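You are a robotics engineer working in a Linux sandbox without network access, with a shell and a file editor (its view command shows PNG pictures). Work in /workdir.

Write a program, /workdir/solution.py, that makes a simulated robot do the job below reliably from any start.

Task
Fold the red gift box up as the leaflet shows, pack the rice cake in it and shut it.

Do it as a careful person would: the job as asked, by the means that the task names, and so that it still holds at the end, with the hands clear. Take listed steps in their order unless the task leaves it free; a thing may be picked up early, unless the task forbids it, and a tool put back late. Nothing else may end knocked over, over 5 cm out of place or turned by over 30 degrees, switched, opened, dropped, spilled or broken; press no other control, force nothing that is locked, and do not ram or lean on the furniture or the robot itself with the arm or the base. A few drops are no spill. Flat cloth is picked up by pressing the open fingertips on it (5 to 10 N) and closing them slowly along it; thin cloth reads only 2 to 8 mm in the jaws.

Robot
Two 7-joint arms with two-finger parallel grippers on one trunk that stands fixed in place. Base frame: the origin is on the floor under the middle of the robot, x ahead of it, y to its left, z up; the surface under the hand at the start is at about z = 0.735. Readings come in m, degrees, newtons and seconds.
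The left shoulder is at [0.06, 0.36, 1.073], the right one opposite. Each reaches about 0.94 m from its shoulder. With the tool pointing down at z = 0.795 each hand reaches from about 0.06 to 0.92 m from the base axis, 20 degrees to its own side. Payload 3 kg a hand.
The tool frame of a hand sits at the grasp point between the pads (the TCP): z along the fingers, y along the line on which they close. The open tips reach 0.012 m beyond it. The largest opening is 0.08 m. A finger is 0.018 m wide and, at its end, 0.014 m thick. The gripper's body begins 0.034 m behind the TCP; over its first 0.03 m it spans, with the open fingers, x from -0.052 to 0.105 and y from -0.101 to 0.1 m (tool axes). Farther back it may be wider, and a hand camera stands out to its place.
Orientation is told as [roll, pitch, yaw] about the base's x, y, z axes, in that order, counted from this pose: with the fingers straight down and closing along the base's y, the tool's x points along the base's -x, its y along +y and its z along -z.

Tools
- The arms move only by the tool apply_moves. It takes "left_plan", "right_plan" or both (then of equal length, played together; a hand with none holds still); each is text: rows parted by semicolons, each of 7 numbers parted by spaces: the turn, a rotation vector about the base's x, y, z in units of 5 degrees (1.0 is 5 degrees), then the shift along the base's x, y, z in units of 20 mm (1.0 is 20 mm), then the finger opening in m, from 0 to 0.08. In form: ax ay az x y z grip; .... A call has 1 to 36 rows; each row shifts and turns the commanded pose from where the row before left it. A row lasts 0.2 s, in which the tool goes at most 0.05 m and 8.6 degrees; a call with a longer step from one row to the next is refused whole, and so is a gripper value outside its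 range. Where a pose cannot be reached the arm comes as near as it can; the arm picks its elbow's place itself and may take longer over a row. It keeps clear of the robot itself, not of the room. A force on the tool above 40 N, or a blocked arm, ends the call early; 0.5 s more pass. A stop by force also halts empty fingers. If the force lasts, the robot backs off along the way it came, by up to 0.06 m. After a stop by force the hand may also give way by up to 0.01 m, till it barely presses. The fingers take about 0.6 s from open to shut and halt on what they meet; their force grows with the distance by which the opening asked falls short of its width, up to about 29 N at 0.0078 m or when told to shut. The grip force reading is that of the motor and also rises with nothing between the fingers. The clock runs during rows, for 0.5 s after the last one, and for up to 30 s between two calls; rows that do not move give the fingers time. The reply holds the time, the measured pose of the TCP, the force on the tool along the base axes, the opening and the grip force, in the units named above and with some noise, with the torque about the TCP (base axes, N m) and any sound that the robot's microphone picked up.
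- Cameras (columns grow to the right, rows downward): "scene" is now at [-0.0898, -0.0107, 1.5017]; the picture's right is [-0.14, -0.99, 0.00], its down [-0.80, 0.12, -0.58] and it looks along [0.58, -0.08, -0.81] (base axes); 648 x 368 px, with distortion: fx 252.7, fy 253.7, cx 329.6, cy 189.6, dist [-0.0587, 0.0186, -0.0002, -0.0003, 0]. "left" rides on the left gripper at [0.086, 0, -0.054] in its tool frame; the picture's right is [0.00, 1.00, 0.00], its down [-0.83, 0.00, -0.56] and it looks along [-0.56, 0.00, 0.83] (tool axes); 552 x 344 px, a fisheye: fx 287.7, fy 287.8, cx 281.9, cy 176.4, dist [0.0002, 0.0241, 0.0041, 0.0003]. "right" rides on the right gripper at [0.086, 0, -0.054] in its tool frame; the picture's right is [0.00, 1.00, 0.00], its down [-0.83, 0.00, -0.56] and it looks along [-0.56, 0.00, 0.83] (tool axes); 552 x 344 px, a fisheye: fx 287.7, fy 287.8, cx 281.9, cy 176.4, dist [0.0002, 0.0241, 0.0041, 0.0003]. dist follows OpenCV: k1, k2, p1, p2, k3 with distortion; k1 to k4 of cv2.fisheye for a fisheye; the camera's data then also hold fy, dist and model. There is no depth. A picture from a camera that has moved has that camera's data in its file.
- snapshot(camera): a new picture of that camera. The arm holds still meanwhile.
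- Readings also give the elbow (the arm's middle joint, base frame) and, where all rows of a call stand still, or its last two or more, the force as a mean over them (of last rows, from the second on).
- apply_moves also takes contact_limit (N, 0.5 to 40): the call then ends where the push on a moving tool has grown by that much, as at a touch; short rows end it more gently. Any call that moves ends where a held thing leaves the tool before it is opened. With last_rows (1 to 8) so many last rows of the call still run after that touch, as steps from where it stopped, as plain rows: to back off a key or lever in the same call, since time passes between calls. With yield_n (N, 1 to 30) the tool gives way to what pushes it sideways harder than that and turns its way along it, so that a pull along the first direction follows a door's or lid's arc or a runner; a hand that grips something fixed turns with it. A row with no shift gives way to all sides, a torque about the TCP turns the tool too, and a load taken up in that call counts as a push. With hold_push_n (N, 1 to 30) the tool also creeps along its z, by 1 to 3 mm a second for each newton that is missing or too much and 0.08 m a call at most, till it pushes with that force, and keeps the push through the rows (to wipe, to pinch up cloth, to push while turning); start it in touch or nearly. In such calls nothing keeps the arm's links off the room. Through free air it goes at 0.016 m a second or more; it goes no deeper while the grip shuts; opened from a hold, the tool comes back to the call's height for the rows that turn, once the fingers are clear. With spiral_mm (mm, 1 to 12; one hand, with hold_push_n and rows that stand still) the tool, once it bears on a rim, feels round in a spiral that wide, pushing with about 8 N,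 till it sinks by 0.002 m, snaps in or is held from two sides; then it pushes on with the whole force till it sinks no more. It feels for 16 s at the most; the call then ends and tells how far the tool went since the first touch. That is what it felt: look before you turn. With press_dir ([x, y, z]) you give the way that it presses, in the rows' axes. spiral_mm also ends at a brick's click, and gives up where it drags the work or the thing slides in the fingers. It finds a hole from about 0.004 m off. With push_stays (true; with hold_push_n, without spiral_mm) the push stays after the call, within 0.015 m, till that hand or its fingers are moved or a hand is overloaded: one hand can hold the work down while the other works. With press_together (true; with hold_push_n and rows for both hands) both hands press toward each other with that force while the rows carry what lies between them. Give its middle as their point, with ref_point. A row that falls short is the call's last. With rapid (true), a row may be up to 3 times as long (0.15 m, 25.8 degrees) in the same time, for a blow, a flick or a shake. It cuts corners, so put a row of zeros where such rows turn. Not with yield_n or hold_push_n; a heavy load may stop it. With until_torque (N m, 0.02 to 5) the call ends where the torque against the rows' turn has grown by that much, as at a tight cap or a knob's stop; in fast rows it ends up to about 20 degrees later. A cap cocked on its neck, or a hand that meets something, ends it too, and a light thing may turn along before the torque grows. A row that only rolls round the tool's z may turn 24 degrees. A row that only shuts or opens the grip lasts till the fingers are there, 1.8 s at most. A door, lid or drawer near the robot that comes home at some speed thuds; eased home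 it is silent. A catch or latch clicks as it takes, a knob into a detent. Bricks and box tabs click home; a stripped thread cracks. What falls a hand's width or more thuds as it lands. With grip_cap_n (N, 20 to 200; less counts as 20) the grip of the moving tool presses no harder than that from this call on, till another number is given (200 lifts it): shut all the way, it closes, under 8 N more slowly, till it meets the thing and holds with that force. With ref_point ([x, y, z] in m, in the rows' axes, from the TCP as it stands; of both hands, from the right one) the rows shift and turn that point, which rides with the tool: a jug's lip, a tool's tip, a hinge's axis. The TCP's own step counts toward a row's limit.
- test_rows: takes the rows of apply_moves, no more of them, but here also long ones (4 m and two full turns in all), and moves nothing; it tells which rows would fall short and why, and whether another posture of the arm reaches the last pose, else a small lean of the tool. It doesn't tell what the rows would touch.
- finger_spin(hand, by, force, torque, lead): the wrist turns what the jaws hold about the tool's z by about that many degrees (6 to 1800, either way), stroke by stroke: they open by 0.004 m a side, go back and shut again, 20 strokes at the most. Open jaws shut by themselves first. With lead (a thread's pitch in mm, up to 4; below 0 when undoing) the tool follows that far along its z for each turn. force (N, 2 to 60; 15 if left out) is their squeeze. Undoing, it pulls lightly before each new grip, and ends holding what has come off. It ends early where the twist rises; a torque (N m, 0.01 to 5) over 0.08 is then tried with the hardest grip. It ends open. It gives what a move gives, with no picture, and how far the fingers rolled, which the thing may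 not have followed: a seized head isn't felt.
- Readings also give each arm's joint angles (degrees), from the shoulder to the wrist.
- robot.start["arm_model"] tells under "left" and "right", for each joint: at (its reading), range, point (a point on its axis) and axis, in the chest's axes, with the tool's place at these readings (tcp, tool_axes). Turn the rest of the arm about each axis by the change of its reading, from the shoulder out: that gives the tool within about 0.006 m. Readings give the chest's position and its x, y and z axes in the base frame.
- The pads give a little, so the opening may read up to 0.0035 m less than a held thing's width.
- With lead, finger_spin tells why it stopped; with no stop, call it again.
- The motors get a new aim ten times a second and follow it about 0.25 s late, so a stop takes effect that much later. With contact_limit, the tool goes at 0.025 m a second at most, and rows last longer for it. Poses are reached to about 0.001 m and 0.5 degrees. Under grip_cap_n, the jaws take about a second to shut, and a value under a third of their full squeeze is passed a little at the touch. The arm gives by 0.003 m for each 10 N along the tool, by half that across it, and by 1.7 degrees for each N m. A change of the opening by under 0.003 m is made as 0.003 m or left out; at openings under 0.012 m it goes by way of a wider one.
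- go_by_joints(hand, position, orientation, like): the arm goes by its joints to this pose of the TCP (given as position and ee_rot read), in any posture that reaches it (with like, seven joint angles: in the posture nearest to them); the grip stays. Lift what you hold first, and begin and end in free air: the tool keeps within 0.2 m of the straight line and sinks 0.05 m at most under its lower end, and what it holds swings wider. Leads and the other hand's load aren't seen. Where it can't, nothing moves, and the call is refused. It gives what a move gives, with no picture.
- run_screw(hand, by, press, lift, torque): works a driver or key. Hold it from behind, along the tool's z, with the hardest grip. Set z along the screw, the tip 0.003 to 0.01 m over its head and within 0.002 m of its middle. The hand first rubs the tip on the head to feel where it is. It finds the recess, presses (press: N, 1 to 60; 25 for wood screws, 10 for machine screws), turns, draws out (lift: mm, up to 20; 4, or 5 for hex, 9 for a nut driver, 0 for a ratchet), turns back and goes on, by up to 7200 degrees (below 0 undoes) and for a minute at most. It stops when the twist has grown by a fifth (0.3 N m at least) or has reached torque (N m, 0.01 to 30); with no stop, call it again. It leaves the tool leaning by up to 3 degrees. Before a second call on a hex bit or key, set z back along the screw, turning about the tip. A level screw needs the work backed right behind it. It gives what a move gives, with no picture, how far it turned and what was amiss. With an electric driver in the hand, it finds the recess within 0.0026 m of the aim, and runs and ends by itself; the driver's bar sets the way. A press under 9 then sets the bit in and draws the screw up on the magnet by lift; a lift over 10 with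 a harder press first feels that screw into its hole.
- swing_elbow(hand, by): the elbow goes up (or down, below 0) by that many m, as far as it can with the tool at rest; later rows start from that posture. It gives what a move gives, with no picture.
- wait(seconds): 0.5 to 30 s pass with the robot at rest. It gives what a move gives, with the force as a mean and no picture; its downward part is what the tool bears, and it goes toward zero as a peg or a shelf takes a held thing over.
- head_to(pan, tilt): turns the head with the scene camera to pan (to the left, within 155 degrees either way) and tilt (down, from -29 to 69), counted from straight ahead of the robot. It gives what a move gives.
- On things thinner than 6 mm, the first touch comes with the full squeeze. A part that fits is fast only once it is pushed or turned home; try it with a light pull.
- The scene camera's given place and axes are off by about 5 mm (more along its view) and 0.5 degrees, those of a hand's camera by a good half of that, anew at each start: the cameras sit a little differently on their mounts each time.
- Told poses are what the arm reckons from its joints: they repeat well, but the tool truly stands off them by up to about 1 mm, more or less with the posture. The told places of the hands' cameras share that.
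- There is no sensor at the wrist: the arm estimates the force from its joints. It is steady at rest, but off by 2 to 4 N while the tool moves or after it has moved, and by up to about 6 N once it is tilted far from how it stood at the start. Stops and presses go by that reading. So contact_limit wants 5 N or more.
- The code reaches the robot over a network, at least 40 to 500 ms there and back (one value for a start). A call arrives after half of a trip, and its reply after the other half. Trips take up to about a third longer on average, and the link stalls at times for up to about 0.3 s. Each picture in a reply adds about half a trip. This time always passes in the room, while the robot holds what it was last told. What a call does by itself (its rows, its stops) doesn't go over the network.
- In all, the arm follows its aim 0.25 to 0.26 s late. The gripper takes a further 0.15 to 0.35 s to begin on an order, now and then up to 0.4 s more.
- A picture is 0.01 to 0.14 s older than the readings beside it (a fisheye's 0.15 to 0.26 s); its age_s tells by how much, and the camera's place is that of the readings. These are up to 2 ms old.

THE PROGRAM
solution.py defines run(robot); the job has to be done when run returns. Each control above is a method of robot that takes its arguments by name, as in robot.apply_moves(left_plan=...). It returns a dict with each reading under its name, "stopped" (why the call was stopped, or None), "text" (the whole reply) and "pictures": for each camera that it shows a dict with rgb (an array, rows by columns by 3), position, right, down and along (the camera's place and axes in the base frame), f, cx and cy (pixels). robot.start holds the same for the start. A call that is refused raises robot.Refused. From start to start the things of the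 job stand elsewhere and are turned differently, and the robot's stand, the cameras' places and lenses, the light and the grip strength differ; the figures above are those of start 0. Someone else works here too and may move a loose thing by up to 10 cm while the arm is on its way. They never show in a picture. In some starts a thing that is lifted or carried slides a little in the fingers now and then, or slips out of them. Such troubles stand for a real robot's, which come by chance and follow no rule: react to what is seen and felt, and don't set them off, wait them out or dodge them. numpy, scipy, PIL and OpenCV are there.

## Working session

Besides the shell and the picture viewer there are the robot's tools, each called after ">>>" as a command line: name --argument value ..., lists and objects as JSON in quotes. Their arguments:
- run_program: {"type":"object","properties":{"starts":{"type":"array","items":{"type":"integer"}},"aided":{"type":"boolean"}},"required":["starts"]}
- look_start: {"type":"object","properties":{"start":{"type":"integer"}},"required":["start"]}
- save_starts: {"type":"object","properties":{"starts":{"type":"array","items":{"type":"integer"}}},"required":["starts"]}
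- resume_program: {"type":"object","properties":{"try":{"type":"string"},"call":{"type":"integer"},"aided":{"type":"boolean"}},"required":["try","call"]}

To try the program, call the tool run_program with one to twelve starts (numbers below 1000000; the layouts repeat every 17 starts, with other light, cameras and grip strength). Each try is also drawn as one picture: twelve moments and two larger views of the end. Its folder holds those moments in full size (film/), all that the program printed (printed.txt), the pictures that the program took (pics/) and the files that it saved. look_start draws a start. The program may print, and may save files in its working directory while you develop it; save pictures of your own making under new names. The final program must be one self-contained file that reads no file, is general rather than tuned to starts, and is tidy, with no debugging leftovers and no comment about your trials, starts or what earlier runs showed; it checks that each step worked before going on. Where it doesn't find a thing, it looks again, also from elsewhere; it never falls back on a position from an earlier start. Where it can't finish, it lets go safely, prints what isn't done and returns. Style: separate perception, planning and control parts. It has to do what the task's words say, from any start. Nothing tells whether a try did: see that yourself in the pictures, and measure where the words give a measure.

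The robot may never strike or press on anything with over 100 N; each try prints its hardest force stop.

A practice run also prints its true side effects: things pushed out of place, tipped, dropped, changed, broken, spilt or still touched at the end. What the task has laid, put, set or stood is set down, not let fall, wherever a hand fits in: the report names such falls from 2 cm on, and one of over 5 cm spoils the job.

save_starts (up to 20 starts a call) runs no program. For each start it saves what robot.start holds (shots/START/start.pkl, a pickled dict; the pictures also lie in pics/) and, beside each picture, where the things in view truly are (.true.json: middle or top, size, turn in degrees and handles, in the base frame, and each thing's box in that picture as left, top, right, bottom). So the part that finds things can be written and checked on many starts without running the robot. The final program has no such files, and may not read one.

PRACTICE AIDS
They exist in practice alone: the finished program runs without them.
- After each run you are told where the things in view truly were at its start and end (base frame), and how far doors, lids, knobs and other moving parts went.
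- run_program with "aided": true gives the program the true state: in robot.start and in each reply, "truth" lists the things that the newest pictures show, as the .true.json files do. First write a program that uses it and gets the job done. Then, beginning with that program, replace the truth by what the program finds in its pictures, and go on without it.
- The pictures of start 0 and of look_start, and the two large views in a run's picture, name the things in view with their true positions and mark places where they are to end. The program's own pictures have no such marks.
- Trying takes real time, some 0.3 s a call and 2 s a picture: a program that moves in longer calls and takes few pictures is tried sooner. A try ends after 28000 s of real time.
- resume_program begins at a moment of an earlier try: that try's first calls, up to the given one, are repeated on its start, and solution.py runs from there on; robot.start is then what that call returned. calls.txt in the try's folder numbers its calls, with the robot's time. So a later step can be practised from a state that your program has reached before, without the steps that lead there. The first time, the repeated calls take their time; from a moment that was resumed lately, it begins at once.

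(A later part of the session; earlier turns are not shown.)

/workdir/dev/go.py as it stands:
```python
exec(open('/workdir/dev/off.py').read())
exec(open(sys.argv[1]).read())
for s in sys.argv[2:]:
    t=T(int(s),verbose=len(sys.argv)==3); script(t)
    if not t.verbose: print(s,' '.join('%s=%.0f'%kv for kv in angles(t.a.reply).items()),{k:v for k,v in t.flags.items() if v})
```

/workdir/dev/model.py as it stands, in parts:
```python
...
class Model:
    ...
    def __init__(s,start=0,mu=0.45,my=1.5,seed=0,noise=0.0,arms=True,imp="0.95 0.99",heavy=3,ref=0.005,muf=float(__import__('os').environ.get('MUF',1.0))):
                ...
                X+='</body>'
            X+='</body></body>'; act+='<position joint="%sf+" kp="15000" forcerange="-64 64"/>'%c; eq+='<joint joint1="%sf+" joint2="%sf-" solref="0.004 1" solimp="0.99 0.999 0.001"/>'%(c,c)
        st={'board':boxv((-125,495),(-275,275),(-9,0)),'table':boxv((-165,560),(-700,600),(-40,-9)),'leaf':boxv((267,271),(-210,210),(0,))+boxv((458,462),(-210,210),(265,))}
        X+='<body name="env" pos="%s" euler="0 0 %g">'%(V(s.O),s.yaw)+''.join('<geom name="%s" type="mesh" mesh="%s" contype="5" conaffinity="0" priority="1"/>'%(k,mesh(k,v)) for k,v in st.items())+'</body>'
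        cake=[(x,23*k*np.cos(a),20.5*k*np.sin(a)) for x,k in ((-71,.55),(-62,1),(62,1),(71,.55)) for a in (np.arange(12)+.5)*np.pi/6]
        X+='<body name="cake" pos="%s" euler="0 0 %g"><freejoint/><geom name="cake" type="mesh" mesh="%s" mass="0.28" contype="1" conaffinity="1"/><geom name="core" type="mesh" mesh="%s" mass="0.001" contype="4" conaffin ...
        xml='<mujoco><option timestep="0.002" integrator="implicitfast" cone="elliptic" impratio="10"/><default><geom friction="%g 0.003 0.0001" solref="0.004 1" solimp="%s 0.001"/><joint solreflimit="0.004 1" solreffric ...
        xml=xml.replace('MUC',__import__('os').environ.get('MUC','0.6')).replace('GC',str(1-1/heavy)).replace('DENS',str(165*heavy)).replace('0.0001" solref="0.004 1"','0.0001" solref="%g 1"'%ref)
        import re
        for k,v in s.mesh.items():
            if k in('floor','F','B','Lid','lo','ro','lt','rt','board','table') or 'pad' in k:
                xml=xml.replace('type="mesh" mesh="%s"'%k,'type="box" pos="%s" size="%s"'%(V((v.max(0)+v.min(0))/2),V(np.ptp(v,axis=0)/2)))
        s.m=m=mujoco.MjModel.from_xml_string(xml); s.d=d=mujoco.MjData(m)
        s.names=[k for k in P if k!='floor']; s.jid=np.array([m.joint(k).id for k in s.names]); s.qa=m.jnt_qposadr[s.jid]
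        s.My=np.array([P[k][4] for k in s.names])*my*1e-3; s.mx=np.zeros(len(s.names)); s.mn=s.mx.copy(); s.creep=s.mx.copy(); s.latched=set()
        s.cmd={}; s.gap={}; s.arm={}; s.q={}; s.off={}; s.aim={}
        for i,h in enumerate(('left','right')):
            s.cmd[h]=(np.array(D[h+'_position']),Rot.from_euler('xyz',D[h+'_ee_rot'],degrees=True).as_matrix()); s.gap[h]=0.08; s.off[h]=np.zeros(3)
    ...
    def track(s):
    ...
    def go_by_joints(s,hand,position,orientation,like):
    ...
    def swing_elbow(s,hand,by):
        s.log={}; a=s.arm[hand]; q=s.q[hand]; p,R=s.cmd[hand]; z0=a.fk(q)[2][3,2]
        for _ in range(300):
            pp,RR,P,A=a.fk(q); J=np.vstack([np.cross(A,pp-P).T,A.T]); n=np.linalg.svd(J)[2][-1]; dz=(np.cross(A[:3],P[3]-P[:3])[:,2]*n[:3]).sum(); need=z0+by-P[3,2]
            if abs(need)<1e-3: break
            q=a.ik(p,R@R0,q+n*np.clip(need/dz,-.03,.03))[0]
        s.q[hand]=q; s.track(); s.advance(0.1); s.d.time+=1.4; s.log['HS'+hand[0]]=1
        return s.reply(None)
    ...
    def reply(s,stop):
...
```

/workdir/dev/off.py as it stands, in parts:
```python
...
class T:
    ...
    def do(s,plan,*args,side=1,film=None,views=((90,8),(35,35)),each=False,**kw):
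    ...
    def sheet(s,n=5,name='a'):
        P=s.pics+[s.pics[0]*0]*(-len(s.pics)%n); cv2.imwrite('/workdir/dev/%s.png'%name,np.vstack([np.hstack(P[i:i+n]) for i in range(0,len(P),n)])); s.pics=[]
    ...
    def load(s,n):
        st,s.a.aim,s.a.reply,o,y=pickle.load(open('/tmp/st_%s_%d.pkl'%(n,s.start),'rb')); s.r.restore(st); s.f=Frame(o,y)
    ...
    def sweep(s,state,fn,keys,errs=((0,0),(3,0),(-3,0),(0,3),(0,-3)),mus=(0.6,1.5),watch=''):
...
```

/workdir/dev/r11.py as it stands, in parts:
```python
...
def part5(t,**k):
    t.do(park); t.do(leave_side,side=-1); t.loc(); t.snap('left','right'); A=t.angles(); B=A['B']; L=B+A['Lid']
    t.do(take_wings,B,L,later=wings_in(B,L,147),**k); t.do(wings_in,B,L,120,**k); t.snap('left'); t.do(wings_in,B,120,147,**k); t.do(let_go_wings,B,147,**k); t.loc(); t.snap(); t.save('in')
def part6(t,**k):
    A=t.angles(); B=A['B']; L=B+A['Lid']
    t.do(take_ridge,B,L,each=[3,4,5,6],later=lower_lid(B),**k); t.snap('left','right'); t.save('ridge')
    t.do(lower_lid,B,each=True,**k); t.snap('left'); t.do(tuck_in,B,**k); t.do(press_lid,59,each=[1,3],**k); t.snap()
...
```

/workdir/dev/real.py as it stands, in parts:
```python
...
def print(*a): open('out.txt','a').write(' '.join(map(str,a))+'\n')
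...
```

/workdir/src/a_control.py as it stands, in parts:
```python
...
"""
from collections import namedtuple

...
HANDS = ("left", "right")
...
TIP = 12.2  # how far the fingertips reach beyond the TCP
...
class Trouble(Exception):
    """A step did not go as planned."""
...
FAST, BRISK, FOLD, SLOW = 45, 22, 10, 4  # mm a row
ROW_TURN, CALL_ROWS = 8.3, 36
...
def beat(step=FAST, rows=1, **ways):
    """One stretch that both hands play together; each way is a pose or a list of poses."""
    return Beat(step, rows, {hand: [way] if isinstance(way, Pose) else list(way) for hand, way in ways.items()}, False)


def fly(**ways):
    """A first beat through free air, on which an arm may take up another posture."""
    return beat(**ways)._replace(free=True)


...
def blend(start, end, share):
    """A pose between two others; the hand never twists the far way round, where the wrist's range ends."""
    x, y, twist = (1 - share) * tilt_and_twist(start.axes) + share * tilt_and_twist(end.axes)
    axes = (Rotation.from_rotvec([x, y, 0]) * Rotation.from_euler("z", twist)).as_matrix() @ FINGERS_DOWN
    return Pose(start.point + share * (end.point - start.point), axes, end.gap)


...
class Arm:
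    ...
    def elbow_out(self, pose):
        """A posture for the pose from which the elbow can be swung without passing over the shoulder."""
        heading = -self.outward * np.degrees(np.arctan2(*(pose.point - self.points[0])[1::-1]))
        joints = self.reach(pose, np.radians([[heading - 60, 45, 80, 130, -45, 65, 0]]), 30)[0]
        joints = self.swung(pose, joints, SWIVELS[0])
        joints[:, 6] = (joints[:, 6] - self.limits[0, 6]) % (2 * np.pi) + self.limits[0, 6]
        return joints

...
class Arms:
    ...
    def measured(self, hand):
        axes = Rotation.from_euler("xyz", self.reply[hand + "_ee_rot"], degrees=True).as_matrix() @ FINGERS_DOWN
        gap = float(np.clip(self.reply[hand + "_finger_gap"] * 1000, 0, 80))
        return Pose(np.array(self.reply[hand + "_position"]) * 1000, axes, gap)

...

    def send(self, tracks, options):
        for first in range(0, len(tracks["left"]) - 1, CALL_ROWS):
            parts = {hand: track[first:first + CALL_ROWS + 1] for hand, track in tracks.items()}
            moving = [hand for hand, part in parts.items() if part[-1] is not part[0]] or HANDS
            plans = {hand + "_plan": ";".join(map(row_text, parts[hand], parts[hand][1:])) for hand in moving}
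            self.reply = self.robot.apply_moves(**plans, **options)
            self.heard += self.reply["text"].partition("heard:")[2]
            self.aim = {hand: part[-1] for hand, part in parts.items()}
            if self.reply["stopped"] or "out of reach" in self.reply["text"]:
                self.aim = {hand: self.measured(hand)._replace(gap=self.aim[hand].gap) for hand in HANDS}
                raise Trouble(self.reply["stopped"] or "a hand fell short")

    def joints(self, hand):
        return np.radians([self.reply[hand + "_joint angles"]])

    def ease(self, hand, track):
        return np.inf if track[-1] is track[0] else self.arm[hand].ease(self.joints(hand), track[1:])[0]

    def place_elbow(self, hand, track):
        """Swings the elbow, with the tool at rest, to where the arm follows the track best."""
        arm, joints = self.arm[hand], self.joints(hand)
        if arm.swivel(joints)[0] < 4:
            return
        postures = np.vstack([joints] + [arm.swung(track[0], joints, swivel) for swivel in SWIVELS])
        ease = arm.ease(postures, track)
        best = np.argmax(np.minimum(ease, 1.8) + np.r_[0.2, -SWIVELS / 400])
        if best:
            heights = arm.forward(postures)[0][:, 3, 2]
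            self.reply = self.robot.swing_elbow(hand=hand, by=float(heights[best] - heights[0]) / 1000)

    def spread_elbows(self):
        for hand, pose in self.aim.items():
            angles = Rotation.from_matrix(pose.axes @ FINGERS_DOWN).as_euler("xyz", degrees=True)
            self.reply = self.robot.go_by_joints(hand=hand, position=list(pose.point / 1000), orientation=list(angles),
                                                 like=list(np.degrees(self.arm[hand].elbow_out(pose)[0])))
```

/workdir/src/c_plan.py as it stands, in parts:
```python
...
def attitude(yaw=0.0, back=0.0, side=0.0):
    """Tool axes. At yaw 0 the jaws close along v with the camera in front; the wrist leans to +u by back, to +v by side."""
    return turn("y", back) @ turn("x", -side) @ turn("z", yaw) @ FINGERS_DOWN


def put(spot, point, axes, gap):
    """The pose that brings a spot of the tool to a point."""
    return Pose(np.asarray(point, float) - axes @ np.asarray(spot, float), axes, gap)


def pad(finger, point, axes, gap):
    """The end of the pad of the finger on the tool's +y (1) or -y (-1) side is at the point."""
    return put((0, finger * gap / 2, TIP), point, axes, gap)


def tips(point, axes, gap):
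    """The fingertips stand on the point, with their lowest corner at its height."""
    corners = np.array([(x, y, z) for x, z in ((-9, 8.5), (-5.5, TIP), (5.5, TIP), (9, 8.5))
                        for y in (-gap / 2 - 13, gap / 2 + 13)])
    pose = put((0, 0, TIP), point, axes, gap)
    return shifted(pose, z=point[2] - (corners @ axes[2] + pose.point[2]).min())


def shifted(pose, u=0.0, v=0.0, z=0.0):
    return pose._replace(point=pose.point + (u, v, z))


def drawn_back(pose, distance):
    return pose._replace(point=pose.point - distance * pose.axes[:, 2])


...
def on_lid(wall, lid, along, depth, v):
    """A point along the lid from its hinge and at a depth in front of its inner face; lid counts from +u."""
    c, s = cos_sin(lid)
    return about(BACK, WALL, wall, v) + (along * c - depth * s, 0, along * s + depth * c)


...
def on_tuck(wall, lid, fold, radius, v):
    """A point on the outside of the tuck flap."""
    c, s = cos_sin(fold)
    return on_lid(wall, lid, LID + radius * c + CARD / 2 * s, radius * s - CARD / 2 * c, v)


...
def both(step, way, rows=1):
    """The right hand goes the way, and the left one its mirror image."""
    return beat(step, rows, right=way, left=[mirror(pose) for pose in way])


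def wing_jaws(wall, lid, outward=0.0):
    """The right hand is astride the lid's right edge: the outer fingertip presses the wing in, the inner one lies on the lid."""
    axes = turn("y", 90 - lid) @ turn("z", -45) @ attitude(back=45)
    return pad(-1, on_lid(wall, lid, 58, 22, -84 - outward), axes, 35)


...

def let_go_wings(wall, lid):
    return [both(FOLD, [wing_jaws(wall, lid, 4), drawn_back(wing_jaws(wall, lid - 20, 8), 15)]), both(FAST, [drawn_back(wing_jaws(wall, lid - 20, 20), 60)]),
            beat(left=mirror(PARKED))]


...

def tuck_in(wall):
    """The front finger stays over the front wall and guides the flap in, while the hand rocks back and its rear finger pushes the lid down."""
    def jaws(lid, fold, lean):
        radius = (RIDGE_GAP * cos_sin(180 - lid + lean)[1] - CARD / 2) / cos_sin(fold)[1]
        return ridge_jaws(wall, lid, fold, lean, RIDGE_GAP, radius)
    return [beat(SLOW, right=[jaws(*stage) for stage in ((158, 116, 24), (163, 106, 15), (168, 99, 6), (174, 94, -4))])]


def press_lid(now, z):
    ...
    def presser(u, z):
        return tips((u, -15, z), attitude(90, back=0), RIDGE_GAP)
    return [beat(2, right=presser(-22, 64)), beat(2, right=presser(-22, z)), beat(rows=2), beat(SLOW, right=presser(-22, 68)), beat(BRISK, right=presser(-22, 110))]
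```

```bash
cd /workdir; cp src/c_plan.py dev/c_plan_old3.py; python3 - <<'E'
s=open('src/c_plan.py').read()
i=s.index('def let_go_wings'); j=s.index('def tuck_in')
s=s[:i]+'''def crease_lid(wall):
    """The outer fingers pass outside the walls while the inner ones push the lid on, so that it stays down far enough to keep the wings in."""
    def jaws(lid, outward):
        pose = wing_jaws(wall, 147, outward)
        return shifted(pose, *(on_lid(wall, lid, 62, 0, 0) - on_lid(wall, 147, 62, 0, 0)))
    return [both(SLOW + 2, [jaws(147, 18), jaws(158, 20), jaws(168, 20)]), both(FOLD, [jaws(lid, 20) for lid in (150, 135, 120)]),
            both(FAST, [drawn_back(jaws(115, 30), 50)])]


def hold_wall_top():
    def holder(z):
        return tips((0, 99, z), attitude(-90, side=32), 36)
    return [fly(left=shifted(holder(100), v=25)), beat(BRISK, left=holder(68)), beat(2, left=holder(58))]


RIDGE_GAP, RIDGE_LEAN = 31, 28


def ridge_jaws(wall, lid, fold, lean, gap, radius=38):
    """The right hand is astride the ridge between lid and tuck flap, with its front pad's end on the flap."""
    return pad(1, on_tuck(wall, lid, fold, radius, -5), attitude(90, back=-lean, side=-12), gap)


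def take_ridge(wall, lid):
    """The front finger comes down on the tuck flap and folds it under the lid."""
    start = ridge_jaws(wall, lid, 64, RIDGE_LEAN, RIDGE_GAP)
    arc = [ridge_jaws(wall, *angles, RIDGE_LEAN, RIDGE_GAP) for angles in ((lid + 4, 80), (138, 95), (141, 110), (144, 122))]
    return [fly(right=drawn_back(start, 50)), beat(BRISK, right=drawn_back(start, 8)), beat(SLOW, right=[start, *arc])]


def lower_lid(wall):
    return [beat(SLOW, right=ridge_jaws(wall, 153, 124, RIDGE_LEAN, RIDGE_GAP))]


'''+s[j:]
s=s.replace("return tips((u, -15, z), attitude(90, back=0), RIDGE_GAP)","return tips((u, -5, z), attitude(90, side=-12), RIDGE_GAP)")
open('src/c_plan.py','w').write(s)
s=open('dev/r11.py').read()
s=s.replace("t.do(let_go_wings,B,147,**k)","t.do(crease_lid,B,each=True,**k)")
s=s.replace("t.do(take_ridge,B,L,each=[3,4,5,6],later=lower_lid(B),**k)","t.do(hold_wall_top,**k); t.do(take_ridge,B,L,each=[2],later=lower_lid(B)+tuck_in(B),**k)")
open('dev/r11.py','w').write(s)
E
cat > dev/x.py <<'E'
exec(open('/workdir/dev/r11.py').read())
def script(t): t.load('wings'); part5(t,film=1); part6(t,film=1); t.pics=t.pics[2:]; t.sheet(6)
E
ls /tmp/st_*; python3 dev/go.py dev/x.py 8
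```

```text
/tmp/st_bar_1.pkl
/tmp/st_body_0.pkl
/tmp/st_body_1.pkl
/tmp/st_body_12.pkl
/tmp/st_body_16.pkl
/tmp/st_body_2.pkl
/tmp/st_body_3.pkl
/tmp/st_body_5.pkl
/tmp/st_body_6.pkl
/tmp/st_body_8.pkl
/tmp/st_cake_0.pkl
/tmp/st_cake_1.pkl
/tmp/st_cake_12.pkl
/tmp/st_cake_16.pkl
/tmp/st_cake_2.pkl
/tmp/st_cake_3.pkl
/tmp/st_cake_5.pkl
/tmp/st_cake_8.pkl
/tmp/st_ears_1.pkl
/tmp/st_flaps_0.pkl
/tmp/st_flaps_1.pkl
/tmp/st_flaps_12.pkl
/tmp/st_flaps_16.pkl
/tmp/st_flaps_2.pkl
/tmp/st_flaps_3.pkl
/tmp/st_flaps_5.pkl
/tmp/st_flaps_8.pkl
/tmp/st_grip_1.pkl
/tmp/st_half_0.pkl
/tmp/st_half_1.pkl
/tmp/st_half_12.pkl
/tmp/st_half_16.pkl
/tmp/st_half_2.pkl
/tmp/st_half_3.pkl
/tmp/st_half_5.pkl
/tmp/st_half_8.pkl
/tmp/st_held_1.pkl
/tmp/st_in_8.pkl
/tmp/st_latched_1.pkl
/tmp/st_lid2_1.pkl
/tmp/st_lid_0.pkl
/tmp/st_lid_1.pkl
/tmp/st_lid_12.pkl
/tmp/st_lid_16.pkl
/tmp/st_lid_2.pkl
/tmp/st_lid_3.pkl
/tmp/st_lid_5.pkl
/tmp/st_lid_8.pkl
/tmp/st_rail_1.pkl
/tmp/st_ridge_8.pkl
/tmp/st_side_1.pkl
/tmp/st_sides2_1.pkl
/tmp/st_sides_1.pkl
/tmp/st_swung_0.pkl
/tmp/st_swung_1.pkl
/tmp/st_swung_12.pkl
/tmp/st_swung_16.pkl
/tmp/st_swung_2.pkl
/tmp/st_swung_3.pkl
/tmp/st_swung_5.pkl
/tmp/st_swung_8.pkl
/tmp/st_tuck_0.pkl
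/tmp/st_tuck_1.pkl
/tmp/st_tuck_12.pkl
/tmp/st_tuck_16.pkl
/tmp/st_tuck_2.pkl
/tmp/st_tuck_3.pkl
/tmp/st_tuck_5.pkl
/tmp/st_tuck_8.pkl
/tmp/st_up_0.pkl
/tmp/st_up_12.pkl
/tmp/st_up_2.pkl
/tmp/st_up_8.pkl
/tmp/st_walls_0.pkl
/tmp/st_walls_1.pkl
/tmp/st_walls_12.pkl
/tmp/st_walls_16.pkl
/tmp/st_walls_2.pkl
/tmp/st_walls_3.pkl
/tmp/st_walls_5.pkl
/tmp/st_walls_8.pkl
/tmp/st_wings_0.pkl
/tmp/st_wings_1.pkl
/tmp/st_wings_12.pkl
/tmp/st_wings_16.pkl
/tmp/st_wings_2.pkl
/tmp/st_wings_3.pkl
/tmp/st_wings_5.pkl
/tmp/st_wings_8.pkl
park t=256 d[-0.  0.] y-0.0 t0 |  | Ltip+/lo=41 Ltip-/li=38 Ltip-/lt=29 cake/floor=6
leave_side t=260 d[-0.  0.] y0.0 t0 |  | Ltip+/lo=34
take_wings t=270 d[-0. -0.] y0.0 t0 | Lid=10 lw=106 rw=106 | HSl=1 HSr=1 Lid/Ltip-=3 Lid/Rtip+=3 Ltip+/lw=4 Rtip-/rw=4
wings_in t=271 d[-0. -0.] y0.0 t0 | Lid=32 | 
wings_in t=273 d[ 0. -0.] y0.0 t0 | Lid=59 | 
crease_lid.0 t=276 d[-0. -0.] y0.0 t0 | Lid=72 lw=87 rw=87 | Ltip+/lo=17 Rtip-/ro=17
crease_lid.1 t=278 d[-0. -0.] y0.0 t0 | Lid=42 | 
crease_lid.2 t=279 d[-0. -0.] y0.0 t0 |  | 
hold_wall_top t=286 d[ 0. -0.] y0.0 t0 | Lid=39 | !q7l=1 HSl=1 Ltip+/lt=1 Ltip-/lt=1
take_ridge.0 t=291 d[ 0. -0.] y0.0 t0 | Lid=37 T=67 | Rtip+/T=1
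take_ridge.2 t=295 d[35.  2.] y17.5 t0 | B=83 Lid=71 T=68 lw=88 | Ltip+/lt=7 Rtip-/T=13
lower_lid.0 t=297 d[40.  3.] y19.6 t0 | Lid=79 T=66 | 
tuck_in t=299 d[40.  3.] y19.5 t0 | B=87 Lid=85 T=53 | F/T=7 Ltip+/lo=1
press_lid.0 t=300 d[44.  3.] y20.6 t0 | F=89 Lid=87 | Rtip-/T=19
press_lid.1 t=302 d[44.  3.] y20.6 t0 | Lid=89 T=46 | F/T=15 Rtip-/T=25
press_lid.3 t=304 d[48.  4.] y22.0 t0 | B=88 Lid=53 T=65 | 
```

View /workdir/dev/a.png

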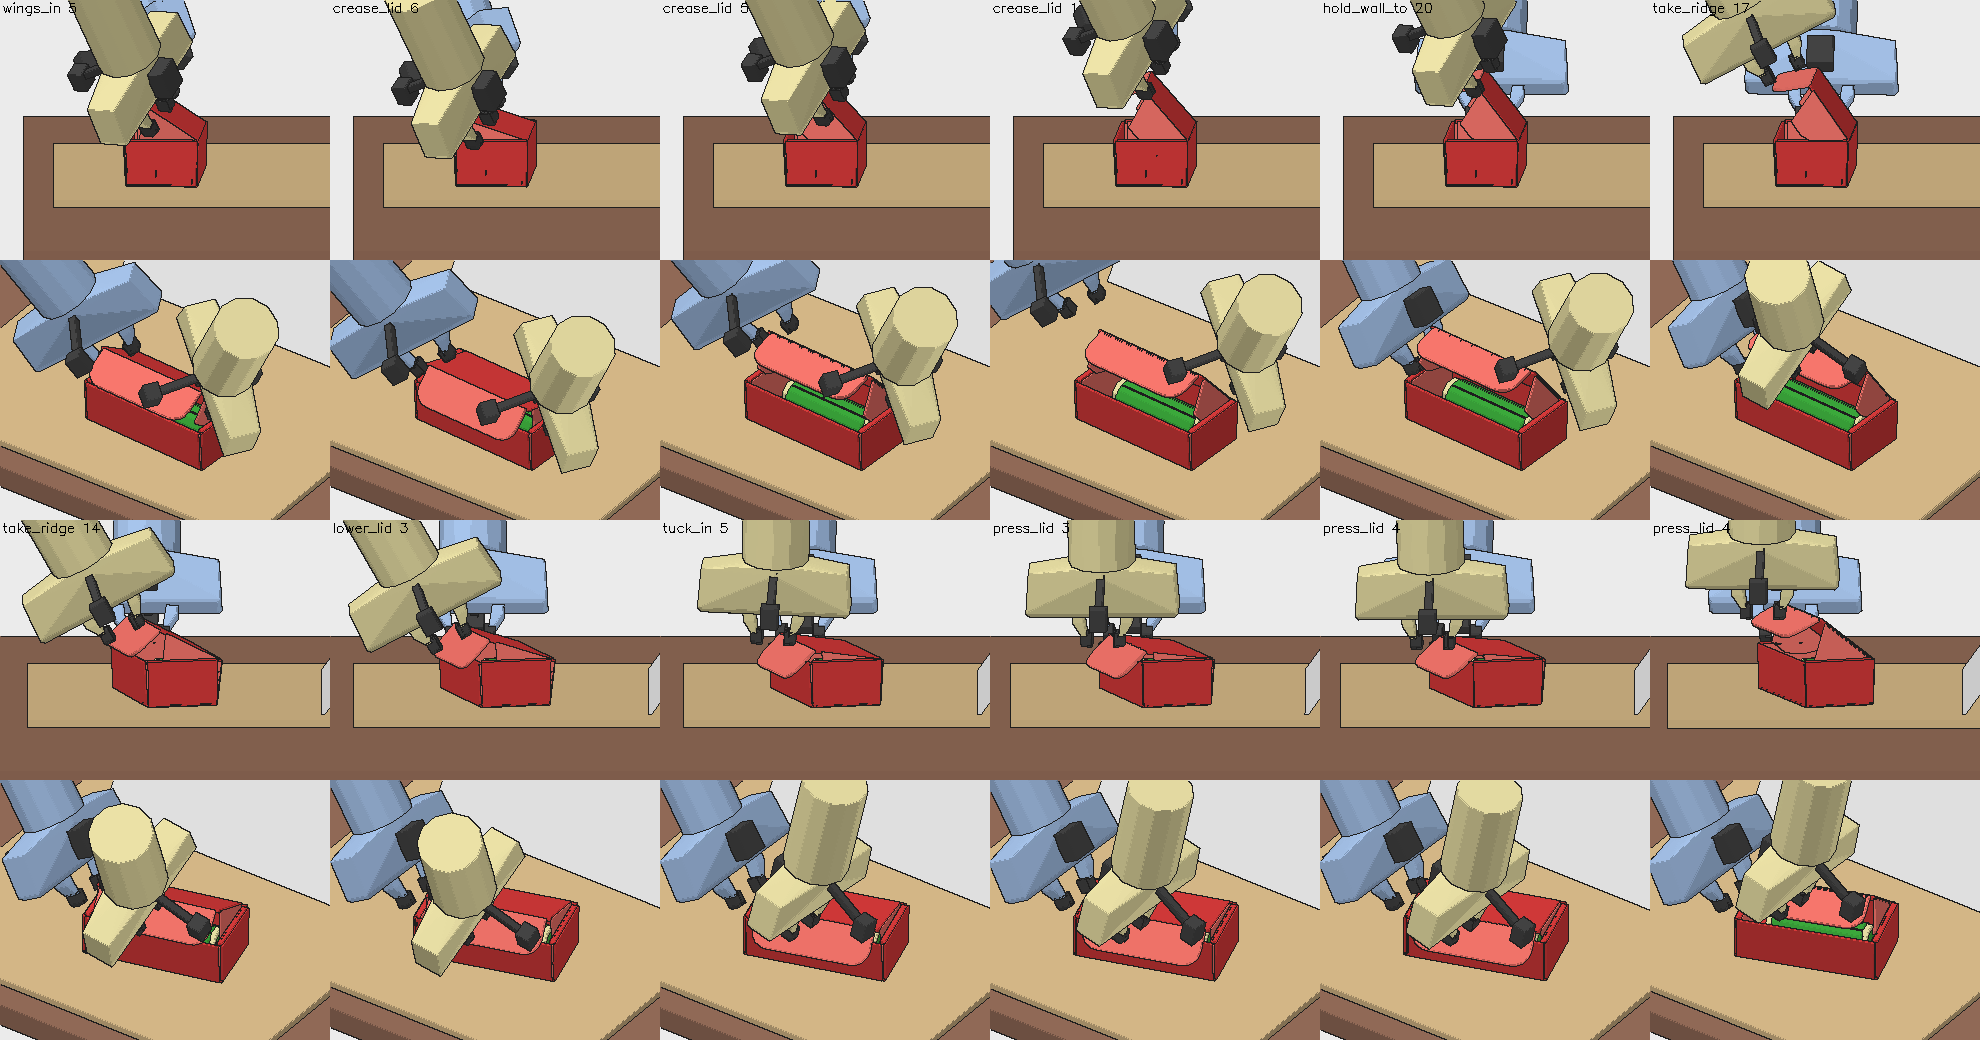

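```bash
cd /workdir; python3 - <<'E'
s=open('src/c_plan.py').read()
i=s.index('def hold_wall_top'); j=s.index('def tuck_in')
s=s[:i]+'''def hold_wall_top():
    def holder(z):
        return put((5.5, 0, TIP), (-8, 100, z), attitude(-90, side=22), 40)
    return [fly(left=shifted(holder(100), v=25)), beat(BRISK, left=holder(68)), beat(3, left=holder(56))]


RIDGE_GAP, RIDGE_LEAN = 31, 28


def ridge_jaws(wall, lid, fold, lean, gap, radius=38):
    """The right hand is astride the ridge between lid and tuck flap, with its front pad's end on the flap."""
    return pad(1, on_tuck(wall, lid, fold, radius, 5), attitude(90, back=-lean, side=-15), gap)


def take_ridge(wall, lid):
    """The front finger comes down on the tuck flap and folds it under the lid."""
    start = ridge_jaws(wall, lid, 64, RIDGE_LEAN, 56)
    arc = [ridge_jaws(wall, *angles, RIDGE_LEAN, 56) for angles in ((lid + 4, 80), (138, 95), (141, 110), (144, 122))]
    return [fly(right=drawn_back(start, 50)), beat(BRISK, right=drawn_back(start, 8)), beat(SLOW, right=[start, *arc])]


def lower_lid(wall):
    return [beat(SLOW, 2, right=ridge_jaws(wall, 146, 123, RIDGE_LEAN, 44)), beat(SLOW, 2, right=ridge_jaws(wall, 148, 124, RIDGE_LEAN, RIDGE_GAP)),
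            beat(SLOW, right=ridge_jaws(wall, 153, 124, RIDGE_LEAN, RIDGE_GAP))]


'''+s[j:]
s=s.replace("return tips((u, -5, z), attitude(90, side=-12), RIDGE_GAP)","return tips((u, 5, z), attitude(90, side=-15), RIDGE_GAP)")
s=s.replace("[jaws(147, 18), jaws(158, 20), jaws(168, 20)]), both(FOLD, [jaws(lid, 20) for lid in (150, 135, 120)])","[jaws(147, 20), jaws(158, 26), jaws(172, 26)]), both(FOLD, [jaws(lid, 26) for lid in (150, 135, 120)])")
open('src/c_plan.py','w').write(s)
E
python3 dev/go.py dev/x.py 8
```

```text
park t=256 d[-0.  0.] y-0.0 t0 |  | Ltip+/lo=41 Ltip-/li=38 Ltip-/lt=29 cake/floor=6
leave_side t=260 d[-0.  0.] y0.0 t0 |  | Ltip+/lo=34
take_wings t=270 d[-0. -0.] y0.0 t0 | Lid=10 lw=106 rw=106 | HSl=1 HSr=1 Lid/Ltip-=3 Lid/Rtip+=3 Ltip+/lw=4 Rtip-/rw=4
wings_in t=271 d[-0. -0.] y0.0 t0 | Lid=32 | 
wings_in t=273 d[ 0. -0.] y0.0 t0 | Lid=59 | 
crease_lid.0 t=276 d[ 0. -0.] y-0.0 t0 | Lid=82 T=62 lw=87 rw=87 | 
crease_lid.1 t=278 d[ 0. -0.] y-0.0 t0 | Lid=47 T=64 | 
crease_lid.2 t=279 d[ 0. -0.] y-0.0 t0 |  | 
hold_wall_top t=287 d[ 1. -1.] y-0.4 t0 | Lid=54 | !q7l=1 HSl=1 Ltip+/lt=5 Ltip+/lw=5 Ltip-/lt=6 Ltip-/lw=3
take_ridge.0 t=292 d[ 1. -2.] y-0.5 t0 |  | 
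take_ridge.2 t=295 d[ 2. -2.] y-0.1 t0 | Lid=59 T=112 | Rtip+/T=6
lower_lid.0 t=297 d[ 3. -2.] y0.3 t0 | Lid=61 | 
lower_lid.1 t=298 d[ 3. -2.] y0.3 t0 | B=89 Lid=64 T=119 | Lid/Rtip-=18
lower_lid.2 t=299 d[ 3. -3.] y0.4 t0 | Lid=71 T=117 | 
tuck_in t=301 d[ 1. -3.] y-0.7 t0 | Lid=83 T=94 | 
press_lid.0 t=303 d[ 1. -3.] y-0.7 t0 | B=86 Lid=89 T=88 | Lid/Rtip-=10 Rtip+/T=6
press_lid.1 t=304 d[ 1. -3.] y-0.7 t0 | Lid=94 T=84 | Lid/Rtip+=1
press_lid.3 t=306 d[ 1. -4.] y-0.6 t0 |  | Lid/Rtip-=6
```

```bash
cd /workdir; python3 - <<'E'
s=open('src/a_control.py').read()
i=s.index('    def send(self'); j=s.index('    def joints(self')
s=s[:i]+'''    def send(self, tracks, options):
        while len(tracks["left"]) > 1:
            parts = {hand: track[:CALL_ROWS + 1] for hand, track in tracks.items()}
            moving = [hand for hand, part in parts.items() if part[-1] is not part[0]] or HANDS
            self.call("apply_moves", **options, **{hand + "_plan": ";".join(map(row_text, parts[hand], parts[hand][1:])) for hand in moving})
            stop = self.reply["stopped"] or ""
            if not stop and "out of reach" not in self.reply["text"]:
                self.aim = {hand: part[-1] for hand, part in parts.items()}
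                tracks = {hand: track[CALL_ROWS:] for hand, track in tracks.items()}
                continue
            row = int(re.search(r"row (\\d+)", stop or self.reply["text"]).group(1))
            for hand in moving:
                self.aim[hand] = self.measured(hand)._replace(gap=parts[hand][row].gap)
            if "held thing left" not in stop:
                raise Trouble(stop or "a hand fell short")
            # Card that gives way between the jaws is also reported like this; the steps check what they hold themselves.
            tracks = {hand: [self.aim[hand]] + [blend(self.aim[hand], track[row], share) for share in (1 / 3, 2 / 3)] + track[row:]
                      if hand in moving else track[:1] * (len(track) - row + 3) for hand, track in tracks.items()}

    def call(self, control, **arguments):
        try:
            self.reply = getattr(self.robot, control)(**arguments)
        except self.robot.Refused as refusal:
            raise Trouble(str(refusal)) from refusal
        self.heard += self.reply["text"].partition("heard:")[2]

'''+s[j:]
s=s.replace('self.reply = self.robot.swing_elbow(hand=hand, by=float(heights[best] - heights[0]) / 1000)','self.call("swing_elbow", hand=hand, by=float(heights[best] - heights[0]) / 1000)')
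s=s.replace('''self.reply = self.robot.go_by_joints(hand=hand, position=list(pose.point / 1000), orientation=list(angles),
                                                 like=list(np.degrees(self.arm[hand].elbow_out(pose)[0])))''','''self.call("go_by_joints", hand=hand, position=list(pose.point / 1000), orientation=list(angles),
                      like=list(np.degrees(self.arm[hand].elbow_out(pose)[0])))''')
s=s.replace("from collections import namedtuple","import re\nfrom collections import namedtuple")
open('src/a_control.py','w').write(s)
s=open('src/c_plan.py').read()
s=s.replace("(-8, 100, z)","(-8, 101, z)").replace("holder(56))]","holder(55))]")
open('src/c_plan.py','w').write(s)
E
cat > dev/x.py <<'E'
exec(open('/workdir/dev/r11.py').read())
def script(t):
    t.sweep('in',lambda:part6(t),'Lid T',watch='tip|bod|sha')
    t.sweep('wings',lambda:(part5x(t)),'Lid lw rw',watch='(tip|bod|sha).*/(.w|Lid|.t|T)|(Lid|T)/')
def part5x(t):
    f=t.f; t.loc=lambda:0; t.save=lambda n:0; part5(t); del t.loc
E
python3 dev/go.py dev/x.py 8; python3 - <<'E'
import json
for l in open('/workdir/runs/034_start8/log.jsonl'):
    r=json.loads(l)
    if r['n'] in(24,25,26,27): print(r['n'],r['call'],r['right_position'],r['right_ee_rot'],r['right_joint angles'],[t for t in r['text'].split('\n') if not t.startswith(('left_','right_','chest','head'))])
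E
```

```text
  mu 0.6 93,85 d[ 3. -3.] t0 Lid/Rtip-=16 | 92,86 d[ 2. -3.] t0 Lid/Rtip-=26 | 93,86 d[ 1. -3.] t0 Lid/Rtip-=16 | 94,85 d[ 1. -2.] t0 Lid/Rtip-=16 | 93,85 d[ 3. -6.] t0 Lid/Rtip-=16
  mu 1.5 90,88 d[ 0. -3.] t0 Lid/Rtip-=39 | 88,89 d[ 1. -3.] t0 Lid/Rtip-=60 | 93,85 d[-2. -3.] t0 Lid/Rtip-=32 | 89,88 d[-1. -2.] t0 Lid/Rtip-=49 | 90,88 d[ 0. -6.] t0 Lid/Rtip-=42
  mu 0.6 47,87,87 d[0. 0.] t0 Ltip-/lt=29 | 47,87,87 d[0. 0.] t0 Ltip-/lt=29 | 47,87,87 d[-0.  0.] t0 Ltip-/lt=29 | 47,87,87 d[-0.  1.] t0 Ltip-/lt=29 | 47,87,87 d[-0. -1.] t0 Ltip-/lt=29
  mu 1.5 47,87,87 d[1. 0.] t0 Ltip-/lt=28 | 47,87,87 d[ 1. -0.] t0 Ltip-/lt=28 | 47,87,87 d[-0. -0.] t0 Ltip-/lt=28 | 47,87,87 d[0. 4.] t0 Ltip-/lt=28 | 47,87,87 d[ 1. -3.] t0 Ltip-/lt=28
24 swing_elbow [0.455, -0.3353, 0.8389] [-2.9, -11.1, 39.8] [-97.8, 68.7, 80.8, 154.5, -95.3, 57.1, 18.3] ['time_s: 63.7']
25 apply_moves [0.3758, -0.3457, 0.8387] [5.0, 3.4, -41.1] [-110.5, 19.7, 95.5, 168.6, -44.7, 19.6, 69.9] ['time_s: 67.5', "right joints allow a turn about the tool's z of: [80.0, 0.0]"]
26 swing_elbow [0.376, -0.3455, 0.8389] [5.0, 3.4, -40.8] [-110.4, 19.8, 95.5, 168.5, -44.8, 19.7, 69.7] ['time_s: 68.6', 'right hand out of reach, approached as far as the arm can: row 1']
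27 apply_moves [0.4082, -0.3296, 0.8393] [4.9, 3.6, -40.9] [-95.6, 14.8, 88.7, 164.3, -29.8, 17.8, 62.8] ['time_s: 73.4', "right joints allow a turn about the tool's z of: [80.0, -300.0]"]
```

```bash
cd /workdir; (python3 dev/go.py dev/r11.py 1 3 4 5 9 10 11 > /tmp/o1.txt 2>&1 &); python3 dev/go.py dev/r11.py 12 14 15 16 13 6 2 > /tmp/o2.txt 2>&1; sleep 20; cat /tmp/o1.txt /tmp/o2.txt | sed "s/HS[lr]=1 \?//g; s/'[a-z_0-9-]*': '',\? \?//g" | cut -c1-700
```

```text
1 F=86 B=86 Lid=91 T=86 lfe=90 lbe=90 lw=87 lo=91 lt=90 li=90 rfe=89 rbe=89 rw=87 ro=89 rt=90 ri=90 {'wings_in1': '!q2l=1 !q7l=1 !reachl=22 ', 'crease_lid1': '!q2l=1'}
3 F=86 B=85 Lid=91 T=87 lfe=90 lbe=90 lw=87 lo=91 lt=90 li=90 rfe=89 rbe=89 rw=87 ro=89 rt=90 ri=90 {'leave_side-1': '!q7l=1', 'take_side_wall1': '!q7l=1 ', }
4 F=86 B=86 Lid=91 T=87 lfe=90 lbe=90 lw=87 lo=91 lt=90 li=90 rfe=89 rbe=89 rw=87 ro=89 rt=90 ri=90 {'let_go_lid-1': '!q7l=1 ', 'leave_side-1': '!q2l=1 !q7l=1', 'take_side_wall1': '!q7l=1 !reachl=3 ', 'fold_wing1': '!q7l=1', 'park1': '!q7l=1', }
5 F=86 B=85 Lid=91 T=87 lfe=90 lbe=90 lw=87 lo=91 lt=90 li=90 rfe=89 rbe=89 rw=87 ro=89 rt=90 ri=90 {'take_side_wall1': '!q7l=1 ', }
9 F=86 B=85 Lid=91 T=87 lfe=90 lbe=90 lw=87 lo=91 lt=90 li=90 rfe=89 rbe=89 rw=87 ro=89 rt=90 ri=90 {'wings_in1': '!q2l=1 !q7l=1 !reachl=39 ', 'crease_lid1': '!q2l=1 !q7l=1 !reachl=4', 'hold_wall_top1': '!q2l=1 '}
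10 F=86 B=85 Lid=91 T=87 lfe=90 lbe=90 lw=87 lo=91 lt=90 li=90 rfe=89 rbe=89 rw=87 ro=89 rt=90 ri=90 {'let_go_lid-1': '!q7l=1 ', 'leave_side-1': '!q7l=1', 'take_side_wall1': '!q7l=1 ', 'fold_wing1': '!q7l=1', 'park1': '!q7l=1', }
11 F=86 B=85 Lid=91 T=87 lfe=90 lbe=90 lw=87 lo=91 lt=90 li=90 rfe=89 rbe=89 rw=87 ro=89 rt=90 ri=90 {'take_side_wall1': '!q7l=1 ', }
12 F=86 B=85 Lid=91 T=87 lfe=90 lbe=90 lw=87 lo=91 lt=90 li=90 rfe=89 rbe=89 rw=87 ro=89 rt=90 ri=90 {'leave_side-1': '!q7l=1', 'take_side_wall1': '!q7l=1 ', }
14 F=86 B=85 Lid=91 T=87 lfe=90 lbe=90 lw=87 lo=90 lt=90 li=90 rfe=89 rbe=89 rw=87 ro=89 rt=90 ri=90 {'fold_ear1': '!q7r=1', 'leave_side-1': '!q2l=1', 'take_side_wall1': '!q7l=1 ', 'wings_in1': '!q2l=1 !q7l=1 !reachl=57 ', 'crease_lid1': '!q2l=1 !reachl=18', 'hold_wall_top1': '!q2l=1'}
15 F=86 B=85 Lid=91 T=87 lfe=90 lbe=90 lw=87 lo=91 lt=90 li=90 rfe=89 rbe=89 rw=87 ro=89 rt=90 ri=90 {'leave_side-1': '!q2l=1 !q7l=1', 'take_side_wall1': '!q7l=1 !reachl=3 ', }
16 F=86 B=85 Lid=91 T=87 lfe=90 lbe=90 lw=87 lo=91 lt=90 li=90 rfe=89 rbe=89 rw=87 ro=89 rt=90 ri=90 {'wings_in1': '!q2l=1 !q7l=1 !reachl=36 ', 'crease_lid1': '!q7l=1'}
13 F=86 B=85 Lid=91 T=87 lfe=90 lbe=90 lw=87 lo=91 lt=90 li=90 rfe=89 rbe=89 rw=87 ro=89 rt=90 ri=90 {'wings_in1': '!q2l=1 !q7l=1 !reachl=48 ', 'crease_lid1': '!q2l=1 !reachl=13', 'hold_wall_top1': '!q2l=1 '}
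6 F=86 B=85 Lid=91 T=87 lfe=90 lbe=90 lw=87 lo=91 lt=90 li=90 rfe=89 rbe=89 rw=87 ro=89 rt=90 ri=90 {'wings_in1': '!q2l=1 !q7l=1 !reachl=42 ', 'crease_lid1': '!q2l=1 !reachl=9', 'hold_wall_top1': '!q2l=1 '}
2 F=86 B=85 Lid=91 T=87 lfe=90 lbe=90 lw=87 lo=91 lt=90 li=90 rfe=89 rbe=89 rw=87 ro=89 rt=90 ri=90 {'fold_ear1': '!q7r=1 !reachr=1', 'take_side_wall1': '!q7l=1 ', 'wings_in1': '!q2l=1 !q7l=1 !q7r=1 !reachl=26 ', 'crease_lid1': '!q2l=1'}
```

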